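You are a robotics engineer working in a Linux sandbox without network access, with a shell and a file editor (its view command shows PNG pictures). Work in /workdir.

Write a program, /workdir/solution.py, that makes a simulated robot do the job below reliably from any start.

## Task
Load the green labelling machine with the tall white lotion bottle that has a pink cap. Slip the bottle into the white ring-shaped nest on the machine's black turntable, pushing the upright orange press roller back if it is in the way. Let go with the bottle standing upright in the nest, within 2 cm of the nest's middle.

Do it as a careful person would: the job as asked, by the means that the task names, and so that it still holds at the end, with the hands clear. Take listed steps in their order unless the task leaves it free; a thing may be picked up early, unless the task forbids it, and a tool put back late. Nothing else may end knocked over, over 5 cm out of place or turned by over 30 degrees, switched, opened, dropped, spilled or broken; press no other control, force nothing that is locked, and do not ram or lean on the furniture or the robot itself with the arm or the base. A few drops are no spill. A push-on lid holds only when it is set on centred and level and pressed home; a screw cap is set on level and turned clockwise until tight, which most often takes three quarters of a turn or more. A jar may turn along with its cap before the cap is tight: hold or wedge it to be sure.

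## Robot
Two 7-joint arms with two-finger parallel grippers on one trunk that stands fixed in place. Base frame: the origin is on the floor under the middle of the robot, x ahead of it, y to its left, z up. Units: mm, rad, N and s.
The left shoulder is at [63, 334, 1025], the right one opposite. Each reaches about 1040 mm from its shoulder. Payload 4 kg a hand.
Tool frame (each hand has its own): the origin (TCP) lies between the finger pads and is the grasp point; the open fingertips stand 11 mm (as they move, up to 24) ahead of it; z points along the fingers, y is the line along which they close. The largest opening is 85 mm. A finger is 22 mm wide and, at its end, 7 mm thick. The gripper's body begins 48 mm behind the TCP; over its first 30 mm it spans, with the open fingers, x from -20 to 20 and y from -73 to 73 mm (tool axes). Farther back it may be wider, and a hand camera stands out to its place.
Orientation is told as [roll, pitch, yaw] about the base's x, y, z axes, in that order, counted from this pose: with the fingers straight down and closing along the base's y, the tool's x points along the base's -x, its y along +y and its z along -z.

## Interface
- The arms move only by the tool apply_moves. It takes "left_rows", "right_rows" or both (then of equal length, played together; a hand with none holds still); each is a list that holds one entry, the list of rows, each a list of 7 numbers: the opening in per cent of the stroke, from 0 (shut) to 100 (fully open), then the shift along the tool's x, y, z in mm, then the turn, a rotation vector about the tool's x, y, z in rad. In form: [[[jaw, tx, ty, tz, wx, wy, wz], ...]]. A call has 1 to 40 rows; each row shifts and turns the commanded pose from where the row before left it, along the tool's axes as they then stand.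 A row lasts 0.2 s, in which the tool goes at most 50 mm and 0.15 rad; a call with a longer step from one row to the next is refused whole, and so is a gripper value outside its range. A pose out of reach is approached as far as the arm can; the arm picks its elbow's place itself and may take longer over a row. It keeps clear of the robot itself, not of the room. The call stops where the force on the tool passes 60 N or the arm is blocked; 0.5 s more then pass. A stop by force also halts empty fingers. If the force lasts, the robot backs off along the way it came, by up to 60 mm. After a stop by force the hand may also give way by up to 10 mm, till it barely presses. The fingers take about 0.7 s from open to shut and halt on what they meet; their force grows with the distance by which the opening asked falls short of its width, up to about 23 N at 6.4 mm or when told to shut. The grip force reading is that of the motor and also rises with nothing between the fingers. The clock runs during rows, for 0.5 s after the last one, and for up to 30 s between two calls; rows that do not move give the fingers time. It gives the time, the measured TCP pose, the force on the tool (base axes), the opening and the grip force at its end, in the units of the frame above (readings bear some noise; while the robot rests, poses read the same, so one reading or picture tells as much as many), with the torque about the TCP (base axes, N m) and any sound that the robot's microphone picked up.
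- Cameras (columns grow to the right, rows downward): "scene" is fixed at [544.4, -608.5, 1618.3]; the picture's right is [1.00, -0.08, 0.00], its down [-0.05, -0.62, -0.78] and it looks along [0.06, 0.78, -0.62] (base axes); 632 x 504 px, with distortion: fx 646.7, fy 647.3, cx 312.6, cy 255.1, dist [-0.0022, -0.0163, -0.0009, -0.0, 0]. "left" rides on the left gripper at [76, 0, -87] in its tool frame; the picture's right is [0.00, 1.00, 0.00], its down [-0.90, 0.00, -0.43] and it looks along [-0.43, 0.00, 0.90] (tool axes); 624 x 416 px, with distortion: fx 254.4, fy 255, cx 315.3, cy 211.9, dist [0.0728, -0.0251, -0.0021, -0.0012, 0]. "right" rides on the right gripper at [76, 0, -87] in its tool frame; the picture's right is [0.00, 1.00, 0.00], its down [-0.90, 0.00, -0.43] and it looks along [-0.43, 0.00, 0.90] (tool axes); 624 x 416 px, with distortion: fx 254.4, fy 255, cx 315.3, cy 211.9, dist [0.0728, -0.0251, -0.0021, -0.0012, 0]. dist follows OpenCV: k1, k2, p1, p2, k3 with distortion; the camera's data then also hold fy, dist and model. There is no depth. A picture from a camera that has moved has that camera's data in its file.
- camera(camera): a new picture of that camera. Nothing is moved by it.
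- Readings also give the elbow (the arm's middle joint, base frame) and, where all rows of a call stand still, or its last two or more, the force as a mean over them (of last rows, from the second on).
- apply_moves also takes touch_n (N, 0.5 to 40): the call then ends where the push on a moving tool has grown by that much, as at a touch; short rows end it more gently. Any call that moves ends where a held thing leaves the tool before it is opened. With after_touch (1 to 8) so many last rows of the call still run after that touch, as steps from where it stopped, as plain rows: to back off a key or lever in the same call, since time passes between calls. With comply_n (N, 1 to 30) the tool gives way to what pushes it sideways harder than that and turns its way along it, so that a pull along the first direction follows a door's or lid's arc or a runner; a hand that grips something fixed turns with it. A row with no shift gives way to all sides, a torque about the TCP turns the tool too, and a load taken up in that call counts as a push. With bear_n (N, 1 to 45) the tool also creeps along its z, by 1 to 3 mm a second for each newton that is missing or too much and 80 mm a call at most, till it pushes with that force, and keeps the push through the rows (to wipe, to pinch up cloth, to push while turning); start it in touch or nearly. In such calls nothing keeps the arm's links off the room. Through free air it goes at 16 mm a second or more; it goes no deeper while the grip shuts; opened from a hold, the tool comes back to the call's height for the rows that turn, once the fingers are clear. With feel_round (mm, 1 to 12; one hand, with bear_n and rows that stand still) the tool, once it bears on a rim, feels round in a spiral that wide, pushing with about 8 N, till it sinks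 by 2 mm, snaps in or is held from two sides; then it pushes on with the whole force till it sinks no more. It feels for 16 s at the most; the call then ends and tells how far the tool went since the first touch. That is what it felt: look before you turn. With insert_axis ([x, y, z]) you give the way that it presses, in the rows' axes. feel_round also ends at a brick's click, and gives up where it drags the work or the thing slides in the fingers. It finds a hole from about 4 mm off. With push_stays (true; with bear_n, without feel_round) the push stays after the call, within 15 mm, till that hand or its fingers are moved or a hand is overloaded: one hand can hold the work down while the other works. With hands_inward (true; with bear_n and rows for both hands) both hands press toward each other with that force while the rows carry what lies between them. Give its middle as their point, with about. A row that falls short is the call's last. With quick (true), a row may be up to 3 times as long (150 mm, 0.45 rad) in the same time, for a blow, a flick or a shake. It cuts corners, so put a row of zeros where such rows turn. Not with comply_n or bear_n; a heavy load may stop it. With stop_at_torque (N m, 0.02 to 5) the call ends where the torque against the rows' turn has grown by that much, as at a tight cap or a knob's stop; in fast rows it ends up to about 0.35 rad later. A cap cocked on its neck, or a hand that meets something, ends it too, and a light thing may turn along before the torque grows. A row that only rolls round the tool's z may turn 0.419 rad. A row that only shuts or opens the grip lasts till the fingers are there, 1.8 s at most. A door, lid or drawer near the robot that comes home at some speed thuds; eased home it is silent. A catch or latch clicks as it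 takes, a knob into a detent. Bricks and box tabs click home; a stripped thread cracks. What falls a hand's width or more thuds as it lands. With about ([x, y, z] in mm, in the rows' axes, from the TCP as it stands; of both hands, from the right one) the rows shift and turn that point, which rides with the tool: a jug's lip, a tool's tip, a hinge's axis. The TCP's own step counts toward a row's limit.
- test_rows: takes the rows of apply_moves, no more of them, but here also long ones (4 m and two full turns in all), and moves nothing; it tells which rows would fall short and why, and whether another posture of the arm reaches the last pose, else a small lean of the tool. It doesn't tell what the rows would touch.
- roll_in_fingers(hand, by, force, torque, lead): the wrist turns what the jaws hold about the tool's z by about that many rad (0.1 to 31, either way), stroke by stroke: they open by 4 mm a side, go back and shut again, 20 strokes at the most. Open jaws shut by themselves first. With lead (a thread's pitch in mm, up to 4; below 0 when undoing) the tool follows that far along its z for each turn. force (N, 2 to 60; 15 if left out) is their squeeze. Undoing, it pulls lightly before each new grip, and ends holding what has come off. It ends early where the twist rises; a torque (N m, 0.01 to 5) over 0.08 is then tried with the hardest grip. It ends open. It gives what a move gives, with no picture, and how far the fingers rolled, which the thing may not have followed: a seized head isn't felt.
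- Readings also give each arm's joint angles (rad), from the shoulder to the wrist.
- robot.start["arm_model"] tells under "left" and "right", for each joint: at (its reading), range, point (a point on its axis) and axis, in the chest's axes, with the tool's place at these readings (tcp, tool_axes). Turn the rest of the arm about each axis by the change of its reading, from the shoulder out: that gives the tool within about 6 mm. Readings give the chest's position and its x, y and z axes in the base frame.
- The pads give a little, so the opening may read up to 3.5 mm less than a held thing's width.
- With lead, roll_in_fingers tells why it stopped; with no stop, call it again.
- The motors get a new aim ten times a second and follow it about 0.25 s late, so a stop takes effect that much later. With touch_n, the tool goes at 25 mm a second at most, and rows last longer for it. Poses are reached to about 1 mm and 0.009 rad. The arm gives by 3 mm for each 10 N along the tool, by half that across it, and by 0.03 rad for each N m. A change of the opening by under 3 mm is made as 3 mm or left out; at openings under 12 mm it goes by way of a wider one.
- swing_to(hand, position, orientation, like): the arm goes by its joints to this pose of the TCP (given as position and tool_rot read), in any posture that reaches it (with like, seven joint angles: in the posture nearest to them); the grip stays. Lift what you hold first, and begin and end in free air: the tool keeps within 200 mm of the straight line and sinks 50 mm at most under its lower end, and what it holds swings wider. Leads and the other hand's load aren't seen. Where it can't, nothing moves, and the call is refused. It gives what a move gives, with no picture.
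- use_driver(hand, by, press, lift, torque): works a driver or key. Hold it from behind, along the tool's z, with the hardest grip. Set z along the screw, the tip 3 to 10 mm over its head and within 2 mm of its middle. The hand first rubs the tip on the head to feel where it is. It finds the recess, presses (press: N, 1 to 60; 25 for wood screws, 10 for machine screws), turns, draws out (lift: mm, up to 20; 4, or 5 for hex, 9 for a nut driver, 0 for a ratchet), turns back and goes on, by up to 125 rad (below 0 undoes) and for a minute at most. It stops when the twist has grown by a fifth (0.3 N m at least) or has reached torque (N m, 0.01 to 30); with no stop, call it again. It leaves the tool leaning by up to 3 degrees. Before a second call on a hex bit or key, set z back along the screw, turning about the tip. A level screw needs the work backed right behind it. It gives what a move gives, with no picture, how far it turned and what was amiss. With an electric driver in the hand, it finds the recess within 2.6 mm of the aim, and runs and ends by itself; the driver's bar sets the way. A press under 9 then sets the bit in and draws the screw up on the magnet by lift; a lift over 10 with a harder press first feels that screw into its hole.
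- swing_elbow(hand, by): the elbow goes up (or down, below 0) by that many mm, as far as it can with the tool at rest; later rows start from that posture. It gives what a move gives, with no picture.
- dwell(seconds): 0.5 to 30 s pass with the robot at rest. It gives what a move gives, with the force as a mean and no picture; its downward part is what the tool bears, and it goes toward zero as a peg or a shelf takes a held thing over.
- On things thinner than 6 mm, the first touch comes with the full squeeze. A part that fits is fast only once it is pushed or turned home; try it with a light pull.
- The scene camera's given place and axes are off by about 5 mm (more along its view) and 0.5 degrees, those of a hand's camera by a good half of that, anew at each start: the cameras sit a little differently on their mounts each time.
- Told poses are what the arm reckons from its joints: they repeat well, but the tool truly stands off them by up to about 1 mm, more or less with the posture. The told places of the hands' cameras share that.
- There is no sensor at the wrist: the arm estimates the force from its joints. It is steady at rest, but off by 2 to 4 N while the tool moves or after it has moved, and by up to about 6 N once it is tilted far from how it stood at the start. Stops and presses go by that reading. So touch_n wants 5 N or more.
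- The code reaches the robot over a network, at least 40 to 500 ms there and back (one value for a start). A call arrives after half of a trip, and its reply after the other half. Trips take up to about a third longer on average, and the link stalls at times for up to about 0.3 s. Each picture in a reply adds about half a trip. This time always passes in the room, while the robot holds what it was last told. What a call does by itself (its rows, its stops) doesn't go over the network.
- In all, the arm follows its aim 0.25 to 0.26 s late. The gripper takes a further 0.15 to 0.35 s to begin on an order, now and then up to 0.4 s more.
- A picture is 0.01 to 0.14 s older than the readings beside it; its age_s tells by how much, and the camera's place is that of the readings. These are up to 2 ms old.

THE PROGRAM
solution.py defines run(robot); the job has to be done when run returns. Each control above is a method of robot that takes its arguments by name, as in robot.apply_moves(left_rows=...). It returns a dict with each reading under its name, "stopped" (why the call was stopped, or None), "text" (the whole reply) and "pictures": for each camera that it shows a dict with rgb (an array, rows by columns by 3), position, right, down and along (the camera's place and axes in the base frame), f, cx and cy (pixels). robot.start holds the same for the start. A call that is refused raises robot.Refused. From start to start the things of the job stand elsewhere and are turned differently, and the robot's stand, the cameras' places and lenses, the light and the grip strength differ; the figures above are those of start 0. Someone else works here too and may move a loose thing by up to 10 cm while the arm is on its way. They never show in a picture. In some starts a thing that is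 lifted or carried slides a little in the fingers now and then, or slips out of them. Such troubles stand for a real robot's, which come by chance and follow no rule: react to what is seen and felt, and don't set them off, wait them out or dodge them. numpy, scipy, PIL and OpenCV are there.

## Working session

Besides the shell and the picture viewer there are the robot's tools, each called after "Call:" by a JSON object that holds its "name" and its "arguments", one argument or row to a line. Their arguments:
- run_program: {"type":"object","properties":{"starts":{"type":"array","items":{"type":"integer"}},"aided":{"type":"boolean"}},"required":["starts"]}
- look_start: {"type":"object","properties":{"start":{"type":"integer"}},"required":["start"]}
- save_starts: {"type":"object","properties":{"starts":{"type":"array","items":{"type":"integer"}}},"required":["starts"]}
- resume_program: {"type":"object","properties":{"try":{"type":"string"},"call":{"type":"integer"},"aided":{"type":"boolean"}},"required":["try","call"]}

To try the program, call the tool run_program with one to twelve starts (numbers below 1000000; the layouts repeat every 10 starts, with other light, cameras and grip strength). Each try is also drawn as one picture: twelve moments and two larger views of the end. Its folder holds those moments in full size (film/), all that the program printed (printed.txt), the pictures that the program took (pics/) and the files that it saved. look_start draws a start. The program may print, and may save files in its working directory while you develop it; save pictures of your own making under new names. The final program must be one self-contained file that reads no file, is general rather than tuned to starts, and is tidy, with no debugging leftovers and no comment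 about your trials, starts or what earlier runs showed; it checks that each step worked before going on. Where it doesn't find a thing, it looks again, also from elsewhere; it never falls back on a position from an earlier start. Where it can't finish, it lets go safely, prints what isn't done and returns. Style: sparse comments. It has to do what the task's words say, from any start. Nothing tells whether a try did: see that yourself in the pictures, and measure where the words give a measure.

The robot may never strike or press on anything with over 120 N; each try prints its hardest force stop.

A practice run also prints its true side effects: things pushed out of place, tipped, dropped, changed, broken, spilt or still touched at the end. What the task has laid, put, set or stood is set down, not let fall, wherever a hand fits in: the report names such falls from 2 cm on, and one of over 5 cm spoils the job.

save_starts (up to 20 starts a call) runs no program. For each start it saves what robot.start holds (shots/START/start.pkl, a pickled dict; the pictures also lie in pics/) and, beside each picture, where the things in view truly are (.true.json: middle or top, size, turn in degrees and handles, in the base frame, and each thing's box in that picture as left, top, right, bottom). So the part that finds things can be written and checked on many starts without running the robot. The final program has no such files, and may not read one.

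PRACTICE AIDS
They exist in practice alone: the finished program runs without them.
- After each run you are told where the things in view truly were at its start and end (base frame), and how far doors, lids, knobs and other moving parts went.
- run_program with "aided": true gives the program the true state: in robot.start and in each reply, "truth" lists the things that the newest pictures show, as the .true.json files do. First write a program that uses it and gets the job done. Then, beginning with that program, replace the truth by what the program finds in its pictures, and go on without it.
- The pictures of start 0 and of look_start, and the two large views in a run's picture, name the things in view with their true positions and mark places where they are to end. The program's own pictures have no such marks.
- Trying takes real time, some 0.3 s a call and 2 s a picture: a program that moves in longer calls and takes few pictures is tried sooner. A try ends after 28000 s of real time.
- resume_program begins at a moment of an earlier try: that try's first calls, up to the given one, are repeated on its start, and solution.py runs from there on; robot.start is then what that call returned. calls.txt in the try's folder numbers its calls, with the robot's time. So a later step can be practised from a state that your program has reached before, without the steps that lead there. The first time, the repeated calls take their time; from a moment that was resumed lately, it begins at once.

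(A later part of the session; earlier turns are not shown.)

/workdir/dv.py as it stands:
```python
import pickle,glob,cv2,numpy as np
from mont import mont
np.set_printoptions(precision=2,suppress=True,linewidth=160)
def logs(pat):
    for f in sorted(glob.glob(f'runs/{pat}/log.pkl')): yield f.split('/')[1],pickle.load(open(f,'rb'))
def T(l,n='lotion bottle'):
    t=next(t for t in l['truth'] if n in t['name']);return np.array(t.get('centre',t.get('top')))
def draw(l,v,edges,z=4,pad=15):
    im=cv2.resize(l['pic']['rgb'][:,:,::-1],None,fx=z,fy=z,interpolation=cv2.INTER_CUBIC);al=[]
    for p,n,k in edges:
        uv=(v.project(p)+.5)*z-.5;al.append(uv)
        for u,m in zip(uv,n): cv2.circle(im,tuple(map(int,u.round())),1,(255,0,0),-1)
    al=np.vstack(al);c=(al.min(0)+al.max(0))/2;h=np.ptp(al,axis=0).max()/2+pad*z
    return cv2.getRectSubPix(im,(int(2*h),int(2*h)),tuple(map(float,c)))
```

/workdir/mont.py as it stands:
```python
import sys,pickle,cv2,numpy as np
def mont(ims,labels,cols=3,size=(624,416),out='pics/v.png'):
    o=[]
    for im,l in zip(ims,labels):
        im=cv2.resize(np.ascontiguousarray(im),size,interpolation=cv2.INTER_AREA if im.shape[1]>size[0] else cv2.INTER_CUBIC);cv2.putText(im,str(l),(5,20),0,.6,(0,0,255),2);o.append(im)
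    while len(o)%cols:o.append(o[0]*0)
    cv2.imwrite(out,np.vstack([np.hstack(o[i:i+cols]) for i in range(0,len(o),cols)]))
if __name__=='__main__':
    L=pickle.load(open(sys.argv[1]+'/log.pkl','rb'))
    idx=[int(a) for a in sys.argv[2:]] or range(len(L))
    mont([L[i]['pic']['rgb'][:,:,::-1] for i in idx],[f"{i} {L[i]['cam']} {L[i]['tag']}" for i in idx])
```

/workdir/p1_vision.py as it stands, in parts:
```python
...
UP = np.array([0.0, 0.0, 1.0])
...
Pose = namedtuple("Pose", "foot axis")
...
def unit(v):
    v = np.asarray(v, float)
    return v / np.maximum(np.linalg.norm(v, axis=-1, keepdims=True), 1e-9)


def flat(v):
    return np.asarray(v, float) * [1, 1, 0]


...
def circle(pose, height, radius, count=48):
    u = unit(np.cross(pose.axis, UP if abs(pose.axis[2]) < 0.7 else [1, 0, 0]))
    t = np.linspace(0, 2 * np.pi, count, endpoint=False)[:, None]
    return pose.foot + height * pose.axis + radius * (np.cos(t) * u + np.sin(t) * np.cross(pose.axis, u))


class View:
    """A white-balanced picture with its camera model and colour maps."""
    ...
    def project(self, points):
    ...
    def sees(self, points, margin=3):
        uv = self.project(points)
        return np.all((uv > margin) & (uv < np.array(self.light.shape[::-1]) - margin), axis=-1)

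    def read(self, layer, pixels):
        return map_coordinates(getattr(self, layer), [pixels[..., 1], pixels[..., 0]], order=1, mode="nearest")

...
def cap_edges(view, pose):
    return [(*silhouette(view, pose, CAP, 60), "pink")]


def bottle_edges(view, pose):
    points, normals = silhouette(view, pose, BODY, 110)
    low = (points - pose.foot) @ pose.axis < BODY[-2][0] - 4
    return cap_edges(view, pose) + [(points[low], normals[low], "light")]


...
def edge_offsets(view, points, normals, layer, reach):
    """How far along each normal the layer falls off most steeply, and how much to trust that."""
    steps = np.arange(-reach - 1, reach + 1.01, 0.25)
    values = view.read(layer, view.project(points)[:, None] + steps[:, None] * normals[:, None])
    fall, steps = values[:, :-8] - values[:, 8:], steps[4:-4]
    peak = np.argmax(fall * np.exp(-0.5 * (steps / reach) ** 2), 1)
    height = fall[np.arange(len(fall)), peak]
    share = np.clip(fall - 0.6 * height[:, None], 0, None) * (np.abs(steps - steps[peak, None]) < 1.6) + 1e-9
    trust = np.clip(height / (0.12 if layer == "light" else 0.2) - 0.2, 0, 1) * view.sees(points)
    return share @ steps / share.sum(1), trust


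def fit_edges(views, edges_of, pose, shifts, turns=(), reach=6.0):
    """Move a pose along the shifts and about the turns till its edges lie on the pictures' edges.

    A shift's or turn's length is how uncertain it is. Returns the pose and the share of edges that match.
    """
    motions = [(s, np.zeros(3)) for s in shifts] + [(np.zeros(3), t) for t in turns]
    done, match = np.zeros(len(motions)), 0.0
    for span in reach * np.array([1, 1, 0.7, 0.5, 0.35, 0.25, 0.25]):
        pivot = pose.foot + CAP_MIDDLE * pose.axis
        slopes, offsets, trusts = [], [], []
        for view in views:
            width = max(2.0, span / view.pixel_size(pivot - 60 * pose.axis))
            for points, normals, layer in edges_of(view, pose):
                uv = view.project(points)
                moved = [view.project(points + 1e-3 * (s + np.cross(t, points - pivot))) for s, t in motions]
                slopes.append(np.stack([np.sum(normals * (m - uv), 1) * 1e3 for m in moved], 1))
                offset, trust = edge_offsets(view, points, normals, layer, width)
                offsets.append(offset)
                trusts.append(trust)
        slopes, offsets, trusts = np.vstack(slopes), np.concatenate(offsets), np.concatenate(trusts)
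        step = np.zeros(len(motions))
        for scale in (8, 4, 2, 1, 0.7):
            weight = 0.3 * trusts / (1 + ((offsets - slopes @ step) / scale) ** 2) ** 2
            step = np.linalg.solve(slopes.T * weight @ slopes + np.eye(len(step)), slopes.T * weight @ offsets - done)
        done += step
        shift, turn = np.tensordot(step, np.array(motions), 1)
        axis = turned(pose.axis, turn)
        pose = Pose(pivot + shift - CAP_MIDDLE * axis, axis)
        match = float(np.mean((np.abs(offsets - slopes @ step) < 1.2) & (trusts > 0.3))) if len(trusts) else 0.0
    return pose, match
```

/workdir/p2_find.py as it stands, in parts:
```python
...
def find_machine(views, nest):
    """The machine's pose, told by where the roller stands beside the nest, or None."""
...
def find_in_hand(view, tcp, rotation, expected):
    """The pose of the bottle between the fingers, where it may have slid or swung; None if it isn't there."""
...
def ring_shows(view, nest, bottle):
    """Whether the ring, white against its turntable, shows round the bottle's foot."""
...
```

```bash
cd /workdir; cat > t8.py <<'E'
from dv import *
import time
exec(open('p1_vision.py').read()+open('p2_find.py').read())
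for name,L in logs('00[45]_*'):
    G={l['tag']:l for l in L if l['cam']=='left'}
    n=T(G['nestfar'],'nest');vs=[View(G[k]['pic']) for k in('nestfar','nestover')]
    N,m=fit_edges(vs,ring_edges,Pose(n,UP),np.eye(3)*20);N=N.foot
    print(name,N-n,np.round(find_machine(vs,N)[1:],3))
    for k in ('gripped','lifted','before','before2','over','over2','in'):
        if k not in G: continue
        l=G[k];v=View(l['pic']);P,R=l['pose']['left'];t=time.time()
        B=find_in_hand(v,P,R,Pose(P-80*UP,UP))
        if B is None: print('  ',k,None);continue
        m=fit_edges([v],bottle_edges,B,np.eye(3)*.01,reach=2)[1]
        if k in('lifted','before2','over','over2','in'): print('  ',k,(B.foot+70*B.axis-N)-(T(l)-n),np.degrees(B.axis[:2]),round(m,2),ring_shows(v,N,B),round(time.time()-t,1))
E
python3 t8.py
```

```text
004_start1 [ 2.51  3.07 -0.17] [-0.01 44.04]
   lifted [-1.3   1.19 -0.24] [-0.09  0.05] 0.77 True 0.3
   before2 [ 0.16 -0.13 -0.63] [-0.16 -0.04] 0.95 False 0.0
   over [-0.12 -0.18 -0.65] [-0.14 -0.03] 0.9 True 0.0
   in [ 0.06 -0.25 -0.88] [-0.47  0.33] 0.86 True 0.0
004_start9 [-0.29  2.15 -0.82] [-0.02 44.21]
   lifted [ 30.02 -21.59  11.45] [-25.93  19.03] 0.68 True 0.3
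   before2 [ 0.5  -0.37 -0.09] [ 0.81 -0.42] 0.97 False 0.3
   over [ 53.17 -38.82  -3.79] [-23.02  17.22] 0.43 False 0.3
005_start0 [ 2.48  0.35 -0.54] [-0.01 44.49]
   lifted [ 1.67 -0.32 -0.25] [ 0.38 -0.24] 0.75 False 0.0
   before2 [ 1.86 -1.12  0.17] [-0.1  -0.08] 0.86 False 0.0
   over [ 1.2  -1.    0.21] [ 0.02 -0.15] 0.85 True 0.0
   over2 [ 1.4  -1.51  0.09] [ 0.01 -0.1 ] 0.85 True 0.0
   in [ 0.81 -1.54  0.47] [-0.08 -0.06] 0.84 True 0.0
005_start2 [-1.59  2.3   1.97] [-0.01 44.66]
   lifted [19.75 -3.52  4.12] [-20.34   2.96] 0.5 False 0.3
   before2 [0.73 0.71 0.93] [ 0.17 -0.21] 0.86 False 0.0
   over [0.82 0.69 0.17] [ 0.2 -0.3] 0.8 True 0.0
   over2 [1.34 0.07 1.36] [ 0.18 -0.27] 0.78 True 0.0
   in [1.27 0.02 0.33] [ 0.11 -0.28] 0.78 True 0.0
005_start3 [-1.95  1.1  -0.09] [-0.01 44.2 ]
   lifted [ 4.86 -2.72 -0.57] [-4.71  1.3 ] 0.53 True 0.3
   before2 [ 0.83 -1.17 -0.86] [-0.09 -0.11] 0.93 False 0.0
   over [ 0.37 -0.89 -1.01] [ 0.05 -0.11] 0.8 True 0.0
   over2 [-0.07 -0.78 -0.28] [ 0.02 -0.16] 0.79 True 0.0
   in [ 0.71 -0.92 -0.28] [-0.6   0.23] 0.82 True 0.0
005_start5 [-4.55 -0.22  2.5 ] [-0.01 43.74]
   lifted [ 1.24 -0.79 -1.04] [ 0.61 -0.25] 0.65 False 0.3
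   before2 [ 1.62 -0.89 -1.03] [ 0.32 -0.16] 0.86 False 0.0
   over [ 1.12 -0.92 -1.02] [ 0.6 -0.3] 0.78 True 0.0
   over2 [ 1.23 -0.87 -0.22] [ 0.5  -0.22] 0.78 True 0.0
   in [ 1.57 -0.27 -0.88] [ 0.36 -0.09] 0.85 True 0.0
005_start9 [-0.48  2.33 -0.53] [-0.02 44.41]
   lifted [10.03 -6.65  1.12] [-8.12  5.99] 0.56 False 0.3
   before2 [ 1.37 -1.39  0.84] [ 0.41 -0.38] 0.84 False 0.0
   over [ 1.43 -0.36  1.26] [ 0.45 -0.42] 0.8 True 0.0
   over2 [ 0.95 -0.21  1.3 ] [ 0.43 -0.42] 0.79 True 0.0
   in [ 1.58 -0.78  0.64] [ 0.39 -0.21] 0.76 True 0.3
```

```bash
cd /workdir; cat > t9.py <<'E'
from dv import *
exec(open('p1_vision.py').read()+open('p2_find.py').read())
ims=[]
for name,k in (('005_start2','lifted'),('005_start9','lifted'),('004_start9','lifted'),('004_start9','over'),('005_start5','before2'),('005_start5','over2')):
    L=next(logs(name))[1];l={l['tag']:l for l in L if l['cam']=='left'}[k]
    v=View(l['pic']);P,R=l['pose']['left'];B=find_in_hand(v,P,R,Pose(P-80*UP,UP));ims.append(draw(l,v,bottle_edges(v,B),z=2,pad=25))
mont(ims,range(9),3,(600,600))
E
python3 t9.py
```

```text
(no output)
```

View /workdir/pics/v.png

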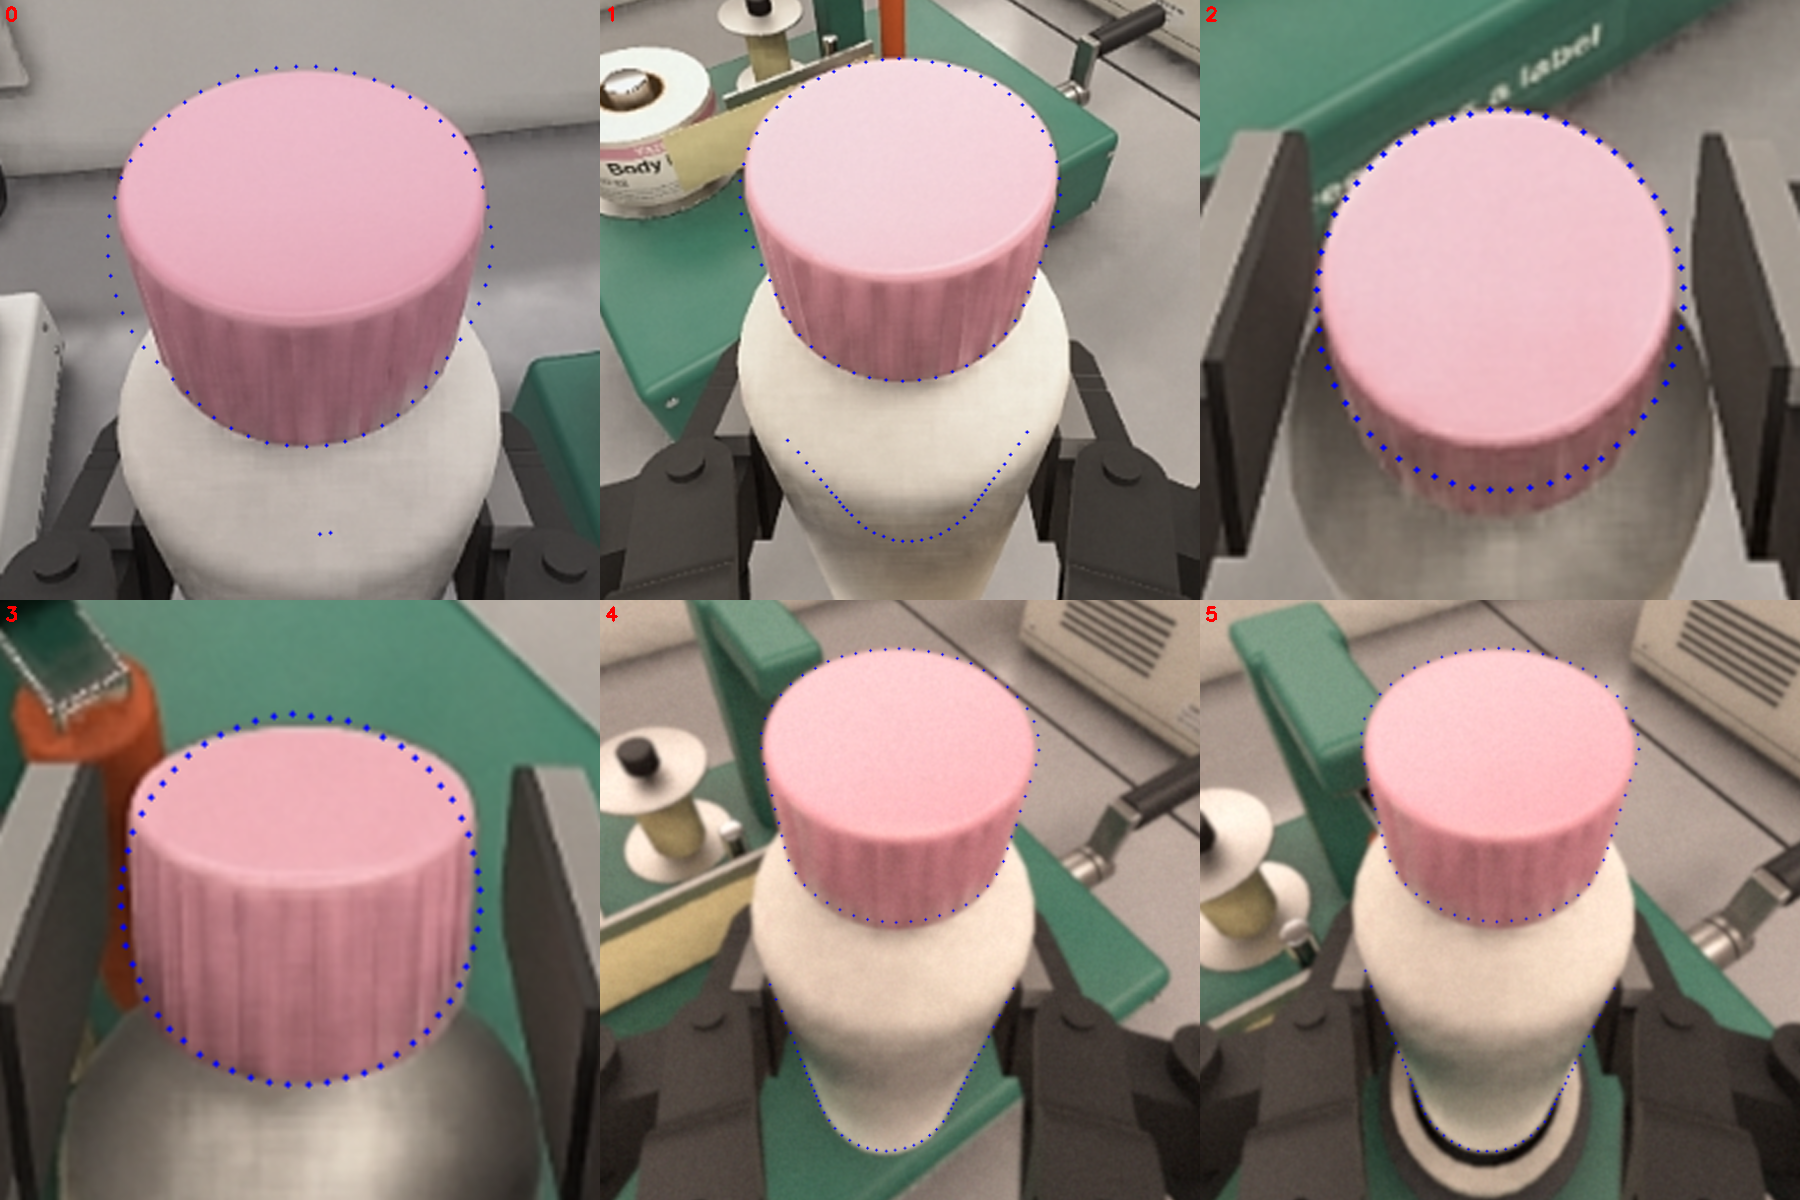

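```bash
cd /workdir; python3 - <<'E'
s=open('p1_vision.py').read()
s=s.replace('''    return cap_edges(view, pose) + [(points[low], normals[low], "light")]''','''    return cap_edges(view, pose) + [(points[low], normals[low], "any")]''')
s=s.replace('''    """How far along each normal the layer falls off most steeply, and how much to trust that."""
    steps = np.arange(-reach - 1, reach + 1.01, 0.25)
    values = view.read(layer, view.project(points)[:, None] + steps[:, None] * normals[:, None])
    fall, steps = values[:, :-8] - values[:, 8:], steps[4:-4]
''','''    """How far along each normal the layer falls off ("any": the light changes) most, and how much to trust that."""
    steps = np.arange(-reach - 1, reach + 1.01, 0.25)
    pixels = view.project(points)[:, None] + steps[:, None] * normals[:, None]
    values = view.read("light" if layer == "any" else layer, pixels)
    fall, steps = values[:, :-8] - values[:, 8:], steps[4:-4]
    if layer == "any":
        fall = np.maximum(fall, -0.6 * fall)
''')
s=s.replace('''    trust = np.clip(height / (0.12 if layer == "light" else 0.2) - 0.2, 0, 1) * view.sees(points)''','''    trust = np.clip(height / (0.08 if layer == "any" else 0.16) - 0.2, 0, 1) * view.sees(points)''')
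s=s.replace('''    done, match = np.zeros(len(motions)), 0.0''','''    done = np.zeros(len(motions))''')
s=s.replace('''        slopes, offsets, trusts = np.vstack(slopes)''','''        parts = np.cumsum([len(o) for o in offsets])[:-1]
        slopes, offsets, trusts = np.vstack(slopes)''')
s=s.replace('''        match = float(np.mean((np.abs(offsets - slopes @ step) < 1.2) & (trusts > 0.3))) if len(trusts) else 0.0
    return pose, match''','''    matches = np.split((np.abs(offsets - slopes @ step) < 1.2) & (trusts > 0.3), parts)
    return pose, float(np.mean([m.sum() / max(len(m), 25) for m in matches]))''')
open('p1_vision.py','w').write(s)
E
cat > t5.py <<'E'
from dv import *
import p1_vision as V
from p1_vision import *
I=np.eye(3);D=[]
for name,L in logs('00[45]_*'):
    if name=='004_start9':continue
    G={l['tag']:l for l in L if l['cam']=='left'}
    n=T(G['nestfar'],'nest');N,m=fit_edges([View(G[k]['pic']) for k in('nestfar','nestover')],ring_edges,Pose(n,UP),I*20)
    for k in ('before','before2','over','over2'):
        if k in G: D.append((T(G[k])-70*UP+N.foot-n,View(G[k]['pic']),G[k]['pose']['left'][1]))
def setp(x):
    V.CAP=((x[1],x[0]+x[4]),(140-x[5],x[0]),(140-.3*x[5],x[0]-.3*x[5]),(140,x[0]-x[5]));V.BODY=((0,x[2]-x[3]),(x[3]*.3,x[2]-.3*x[3]),(x[3],x[2]),(106,x[2]),(110,21.5))
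x=np.array([15,122.3,23,3,0,1.5]);which=[0,1,2,3,5]
for it in range(5):
    setp(x);H=np.zeros((len(which),)*2);g=np.zeros(len(which));out=[]
    for b,v,R in D:
        p,m=fit_edges([v],bottle_edges,Pose(b,UP),I*10,reach=3)
        q,m=fit_edges([v],bottle_edges,p,(20*R[:,0],20*R[:,2],5*R[:,1]),(.3*R[:,1],.02*R[:,2]),reach=3)
        f=unit(flat(R[:,2]));s=np.cross(UP,f);out.append([(q.foot-b)@f,(q.foot-b)@s,(q.foot-b)[2],np.degrees(q.axis@f),np.degrees(q.axis@s),m])
        J=[];r=[];w=[]
        for gi,(pts,nr,k) in enumerate(bottle_edges(v,p)):
            o,t=edge_offsets(v,pts,nr,k,3);uv=v.project(pts)
            cols=[np.sum(nr*(v.project(pts+s/10)-uv),1)*10 for s in I]
            def sup(): return (nr@v.project(np.vstack([circle(p,h,rr,200) for h,rr in (V.CAP,V.BODY)[gi]])).T).max(1)
            for j in which:
                y=x.copy();y[j]+=.2;setp(y);a=sup();setp(x);cols.append((a-sup())/.2)
            J.append(np.stack(cols,1));r.append(o);w.append(t/(1+o**2))
        J=np.vstack(J);r=np.concatenate(r);w=np.concatenate(w);A=J.T*w@J;B=J.T*w@r
        A[:3,:3]+=I*30;B[:3]+=30*(b-p.foot)
        S=A[3:,:3]@np.linalg.inv(A[:3,:3]);H+=A[3:,3:]-S@A[:3,3:];g+=B[3:]-S@B[:3]
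    print(x,np.mean(out,0),np.std(out,0))
    x[which]+=np.linalg.solve(H+np.eye(len(which))*.5,g)
E
python3 t5.py
```

```text
[ 15.  122.3  23.    3.    0.    1.5] [ 0.57  0.08  0.81  0.01 -0.08  0.91] [0.58 0.54 0.83 0.25 0.07 0.05]
[ 14.84 122.75  22.8    2.82   0.     0.08] [ 0.31  0.07  0.32 -0.01 -0.07  0.92] [0.58 0.52 0.81 0.25 0.08 0.04]
[ 14.78 122.8   22.69   2.32   0.    -0.33] [ 0.16  0.08 -0.08  0.1  -0.07  0.9 ] [0.57 0.53 0.8  0.25 0.08 0.04]
[ 14.69 122.51  22.64   1.88   0.    -0.23] [ 0.12  0.08  0.26  0.03 -0.07  0.92] [0.56 0.52 0.81 0.25 0.08 0.03]
[ 14.7  122.4   22.63   1.27   0.    -0.19] [ 0.15  0.08  0.32  0.02 -0.07  0.92] [0.57 0.52 0.82 0.25 0.08 0.03]
```

```bash
cd /workdir && ls && cat p1_vision.py
```

```text
base.py
dv.py
kin.py
mont.py
p1_vision.py
p2_find.py
pics
runs
shots
solution.py
start0
t1.py
t2.py
t3.py
t4.py
t5.py
t6.py
t7.py
t8.py
t9.py
util.py
vis0.py
"""Stand the lotion bottle in the nest of the labelling machine. Units: mm, rad, N; base frame."""
from collections import namedtuple
from itertools import product

import cv2
import numpy as np
from scipy.ndimage import map_coordinates
from scipy.spatial.transform import Rotation

UP = np.array([0.0, 0.0, 1.0])

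# Round parts as (height, radius) profiles: the bottle's from its foot, the machine's from the nest's floor.
BODY = ((0, 20.2), (1, 22.3), (3, 23.2), (106, 23.2), (110, 21.5))
CAP = ((122.6, 15.3), (139, 15.3), (140, 14.3))
ROLLER = ((22, 7.8), (100, 7.8))
BODY_RADIUS, CAP_MIDDLE = 23.0, 131.5
RING_INNER, RING_OUTER, RING_HEIGHT = 25.0, 31.0, 20.0
ROLLER_BACK = 44.0
BENCH_LEVEL, DECK_LEVEL = -92.0, -7.0

# The machine as boxes (x0, x1, y0, y1, top) round the nest's floor, x pointing to the roller.
MACHINE = np.array([(-70, 170, -135, 225, DECK_LEVEL),  # housing
                    (-30, 30, -230, -135, 25),          # crank
                    (-31, 31, -31, 31, RING_HEIGHT),    # nest
                    (40, 145, 0, 205, 55),              # label roll, tape and spool
                    (36, 135, -16, 16, 123)])           # roller and gantry

Pose = namedtuple("Pose", "foot axis")
Blob = namedtuple("Blob", "centre area")


def unit(v):
    v = np.asarray(v, float)
    return v / np.maximum(np.linalg.norm(v, axis=-1, keepdims=True), 1e-9)


def flat(v):
    return np.asarray(v, float) * [1, 1, 0]


def level_way(yaw):
    return np.array([np.cos(yaw), np.sin(yaw), 0.0])


def yaw_of(v):
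    return float(np.arctan2(v[1], v[0]))


def angle_between(a, b):
    return float(np.arccos(np.clip(unit(a) @ unit(b), -1, 1)))


def turned(v, rotvec):
    return Rotation.from_rotvec(rotvec).apply(v)


def circle(pose, height, radius, count=48):
    u = unit(np.cross(pose.axis, UP if abs(pose.axis[2]) < 0.7 else [1, 0, 0]))
    t = np.linspace(0, 2 * np.pi, count, endpoint=False)[:, None]
    return pose.foot + height * pose.axis + radius * (np.cos(t) * u + np.sin(t) * np.cross(pose.axis, u))


class View:
    """A white-balanced picture with its camera model and colour maps."""

    def __init__(self, picture):
        self.origin = np.array(picture["position"], float)
        u, _, vt = np.linalg.svd(np.array([picture["right"], picture["down"], picture["along"]], float))
        self.axes = u @ vt
        self.f = float(picture["f"])
        self.matrix = np.array([[self.f, 0, picture["cx"]], [0, picture.get("fy", self.f), picture["cy"]], [0, 0, 1]])
        self.dist = np.array(picture.get("dist", np.zeros(5)), float)
        rgb = self._balanced(np.asarray(picture["rgb"], np.float32))
        self.light = rgb.min(2) / max(np.percentile(rgb.min(2), 95), 1)
        smooth = cv2.GaussianBlur(rgb, (0, 0), 0.8)
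        r, g, b = np.moveaxis(smooth, 2, 0) / (smooth.max(2) + 15)
        self.pink = np.clip(np.minimum(r - g + 2 * (b - g), 4 * (r - g)) / 0.45, 0, 1) * (g > 0.4) * (self.light > 0.2)
        self.orange = np.clip(np.minimum((r - g - 0.05) / 0.4, (g - b) / 0.12), 0, 1)
        self.green = np.clip(np.minimum((g - r) / 0.25, (g - b + 0.03) / 0.06), 0, 1)
        self.white = self.light * np.clip(2 - np.ptp([r, g, b], axis=0) / 0.12, 0, 1)

    @staticmethod
    def _balanced(rgb):
        px = cv2.blur(rgb, (3, 3))[::4, ::4].reshape(-1, 3)
        px = px[(px.min(1) > 50) & (px.max(1) < 250)]
        cast = np.ones(3)
        for spread in (0.25, 0.15):
            grey = px[np.ptp(px / cast, axis=1) < spread * (px / cast).max(1)]
            if len(grey) > 100:
                cast = np.median(grey / grey.mean(1, keepdims=True), axis=0)
        clipped = np.clip((rgb.max(2, keepdims=True) - 240) / 15, 0, 1)
        return (rgb / (cast + (1 - cast) * 0.6 * clipped)).astype(np.float32)

    def project(self, points):
        c = (np.asarray(points, float) - self.origin) @ self.axes.T
        x, y = np.moveaxis(c[..., :2] / np.maximum(c[..., 2:], 1.0), -1, 0)
        r2 = np.minimum(x * x + y * y, 2.5)
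        k1, k2, p1, p2, k3 = self.dist
        s = 1 + r2 * (k1 + r2 * (k2 + r2 * k3))
        xy = np.stack([x * s + 2 * p1 * x * y + p2 * (r2 + 2 * x * x),
                       y * s + 2 * p2 * x * y + p1 * (r2 + 2 * y * y)], -1)
        return np.clip(xy, -5, 5) * np.diag(self.matrix)[:2] + self.matrix[:2, 2]

    def ray(self, pixel):
        xy = cv2.undistortPoints(np.array([[pixel]], float), self.matrix, self.dist)[0, 0]
        return unit(np.append(xy, 1) @ self.axes)

    def at_height(self, pixel, z):
        ray = self.ray(pixel)
        return self.origin + ray * (z - self.origin[2]) / min(ray[2], -0.02)

    def pixel_size(self, point):
        return max((point - self.origin) @ self.axes[2], 1.0) / self.f

    def sees(self, points, margin=3):
        uv = self.project(points)
        return np.all((uv > margin) & (uv < np.array(self.light.shape[::-1]) - margin), axis=-1)

    def read(self, layer, pixels):
        return map_coordinates(getattr(self, layer), [pixels[..., 1], pixels[..., 0]], order=1, mode="nearest")

    def region(self, pose, profile):
        """Mask of the picture that a round part covers."""
        uv = self.project(np.vstack([circle(pose, h, r, 24) for h, r in profile]))
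        mask = np.zeros(self.light.shape, np.uint8)
        cv2.fillConvexPoly(mask, cv2.convexHull(np.round(uv * 16).astype(np.int32)), 1, shift=4)
        return mask


def blobs(mask, least):
    _, _, stats, centres = cv2.connectedComponentsWithStats(mask.astype(np.uint8), connectivity=4)
    found = [Blob(c, a) for c, a in zip(centres[1:], stats[1:, cv2.CC_STAT_AREA]) if a >= least]
    return sorted(found, key=lambda b: -b.area)


def silhouette(view, pose, profile, count):
    """Evenly spread points of a convex round part's outline, and their outward normals in the picture."""
    points = np.vstack([circle(pose, h, r) for h, r in profile])
    local = (points - view.origin) @ view.axes.T
    ideal = local[:, :2] / np.maximum(local[:, 2:], 1.0)
    hull = cv2.convexHull(ideal.astype(np.float32), returnPoints=False)[:, 0]
    hull = np.append(hull, hull[0])
    run = np.append(0, np.cumsum(np.linalg.norm(np.diff(ideal[hull], axis=0), axis=1)))
    spots = np.linspace(0, run[-1], count, endpoint=False)
    here, before, after = (np.stack([np.interp((spots + d) % max(run[-1], 1e-9), run, c) for c in points[hull].T], 1)
                           for d in np.array([0, -0.01, 0.01]) * run[-1])
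    normals = unit(view.project(after) - view.project(before))[:, ::-1] * [1, -1]
    return here, normals


def cap_edges(view, pose):
    return [(*silhouette(view, pose, CAP, 60), "pink")]


def bottle_edges(view, pose):
    points, normals = silhouette(view, pose, BODY, 110)
    low = (points - pose.foot) @ pose.axis < BODY[-2][0] - 4
    return cap_edges(view, pose) + [(points[low], normals[low], "any")]


def roller_edges(view, pose):
    points, normals = silhouette(view, pose, ROLLER, 70)
    low = (points - pose.foot) @ pose.axis < ROLLER[-1][0] - 3
    return [(points[low], normals[low], "orange")]


def ring_edges(view, pose):
    """Those edges of the ring's top face that stand against the dark, not against the ring's own wall."""
    edges = []
    for radius, side in ((RING_INNER, -1), (RING_OUTER, 1)):
        points = circle(pose, RING_HEIGHT, radius, 90)
        away = side * unit(flat(points - pose.foot))
        uv = view.project(points)
        normals = unit(np.roll(uv, -1, 0) - np.roll(uv, 1, 0))[:, ::-1] * [1, -1]
        normals *= np.sign(np.sum(normals * (view.project(points + away) - uv), 1, keepdims=True))
        wall = np.sum(normals * (view.project(points - RING_HEIGHT * UP) - uv), 1)
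        edges.append((points[wall < 0.3], normals[wall < 0.3], "light"))
    return edges


def edge_offsets(view, points, normals, layer, reach):
    """How far along each normal the layer falls off ("any": the light changes) most, and how much to trust that."""
    steps = np.arange(-reach - 1, reach + 1.01, 0.25)
    pixels = view.project(points)[:, None] + steps[:, None] * normals[:, None]
    values = view.read("light" if layer == "any" else layer, pixels)
    fall, steps = values[:, :-8] - values[:, 8:], steps[4:-4]
    if layer == "any":
        fall = np.maximum(fall, -0.6 * fall)
    peak = np.argmax(fall * np.exp(-0.5 * (steps / reach) ** 2), 1)
    height = fall[np.arange(len(fall)), peak]
    share = np.clip(fall - 0.6 * height[:, None], 0, None) * (np.abs(steps - steps[peak, None]) < 1.6) + 1e-9
    trust = np.clip(height / (0.08 if layer == "any" else 0.16) - 0.2, 0, 1) * view.sees(points)
    return share @ steps / share.sum(1), trust


def fit_edges(views, edges_of, pose, shifts, turns=(), reach=6.0):
    """Move a pose along the shifts and about the turns till its edges lie on the pictures' edges.

    A shift's or turn's length is how uncertain it is. Returns the pose and the share of edges that match.
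    """
    motions = [(s, np.zeros(3)) for s in shifts] + [(np.zeros(3), t) for t in turns]
    done = np.zeros(len(motions))
    for span in reach * np.array([1, 1, 0.7, 0.5, 0.35, 0.25, 0.25]):
        pivot = pose.foot + CAP_MIDDLE * pose.axis
        slopes, offsets, trusts = [], [], []
        for view in views:
            width = max(2.0, span / view.pixel_size(pivot - 60 * pose.axis))
            for points, normals, layer in edges_of(view, pose):
                uv = view.project(points)
                moved = [view.project(points + 1e-3 * (s + np.cross(t, points - pivot))) for s, t in motions]
                slopes.append(np.stack([np.sum(normals * (m - uv), 1) * 1e3 for m in moved], 1))
                offset, trust = edge_offsets(view, points, normals, layer, width)
                offsets.append(offset)
                trusts.append(trust)
        parts = np.cumsum([len(o) for o in offsets])[:-1]
        slopes, offsets, trusts = np.vstack(slopes), np.concatenate(offsets), np.concatenate(trusts)
        step = np.zeros(len(motions))
        for scale in (8, 4, 2, 1, 0.7):
            weight = 0.3 * trusts / (1 + ((offsets - slopes @ step) / scale) ** 2) ** 2
            step = np.linalg.solve(slopes.T * weight @ slopes + np.eye(len(step)), slopes.T * weight @ offsets - done)
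        done += step
        shift, turn = np.tensordot(step, np.array(motions), 1)
        axis = turned(pose.axis, turn)
        pose = Pose(pivot + shift - CAP_MIDDLE * axis, axis)
    matches = np.split((np.abs(offsets - slopes @ step) < 1.2) & (trusts > 0.3), parts)
    return pose, float(np.mean([m.sum() / max(len(m), 25) for m in matches]))
```

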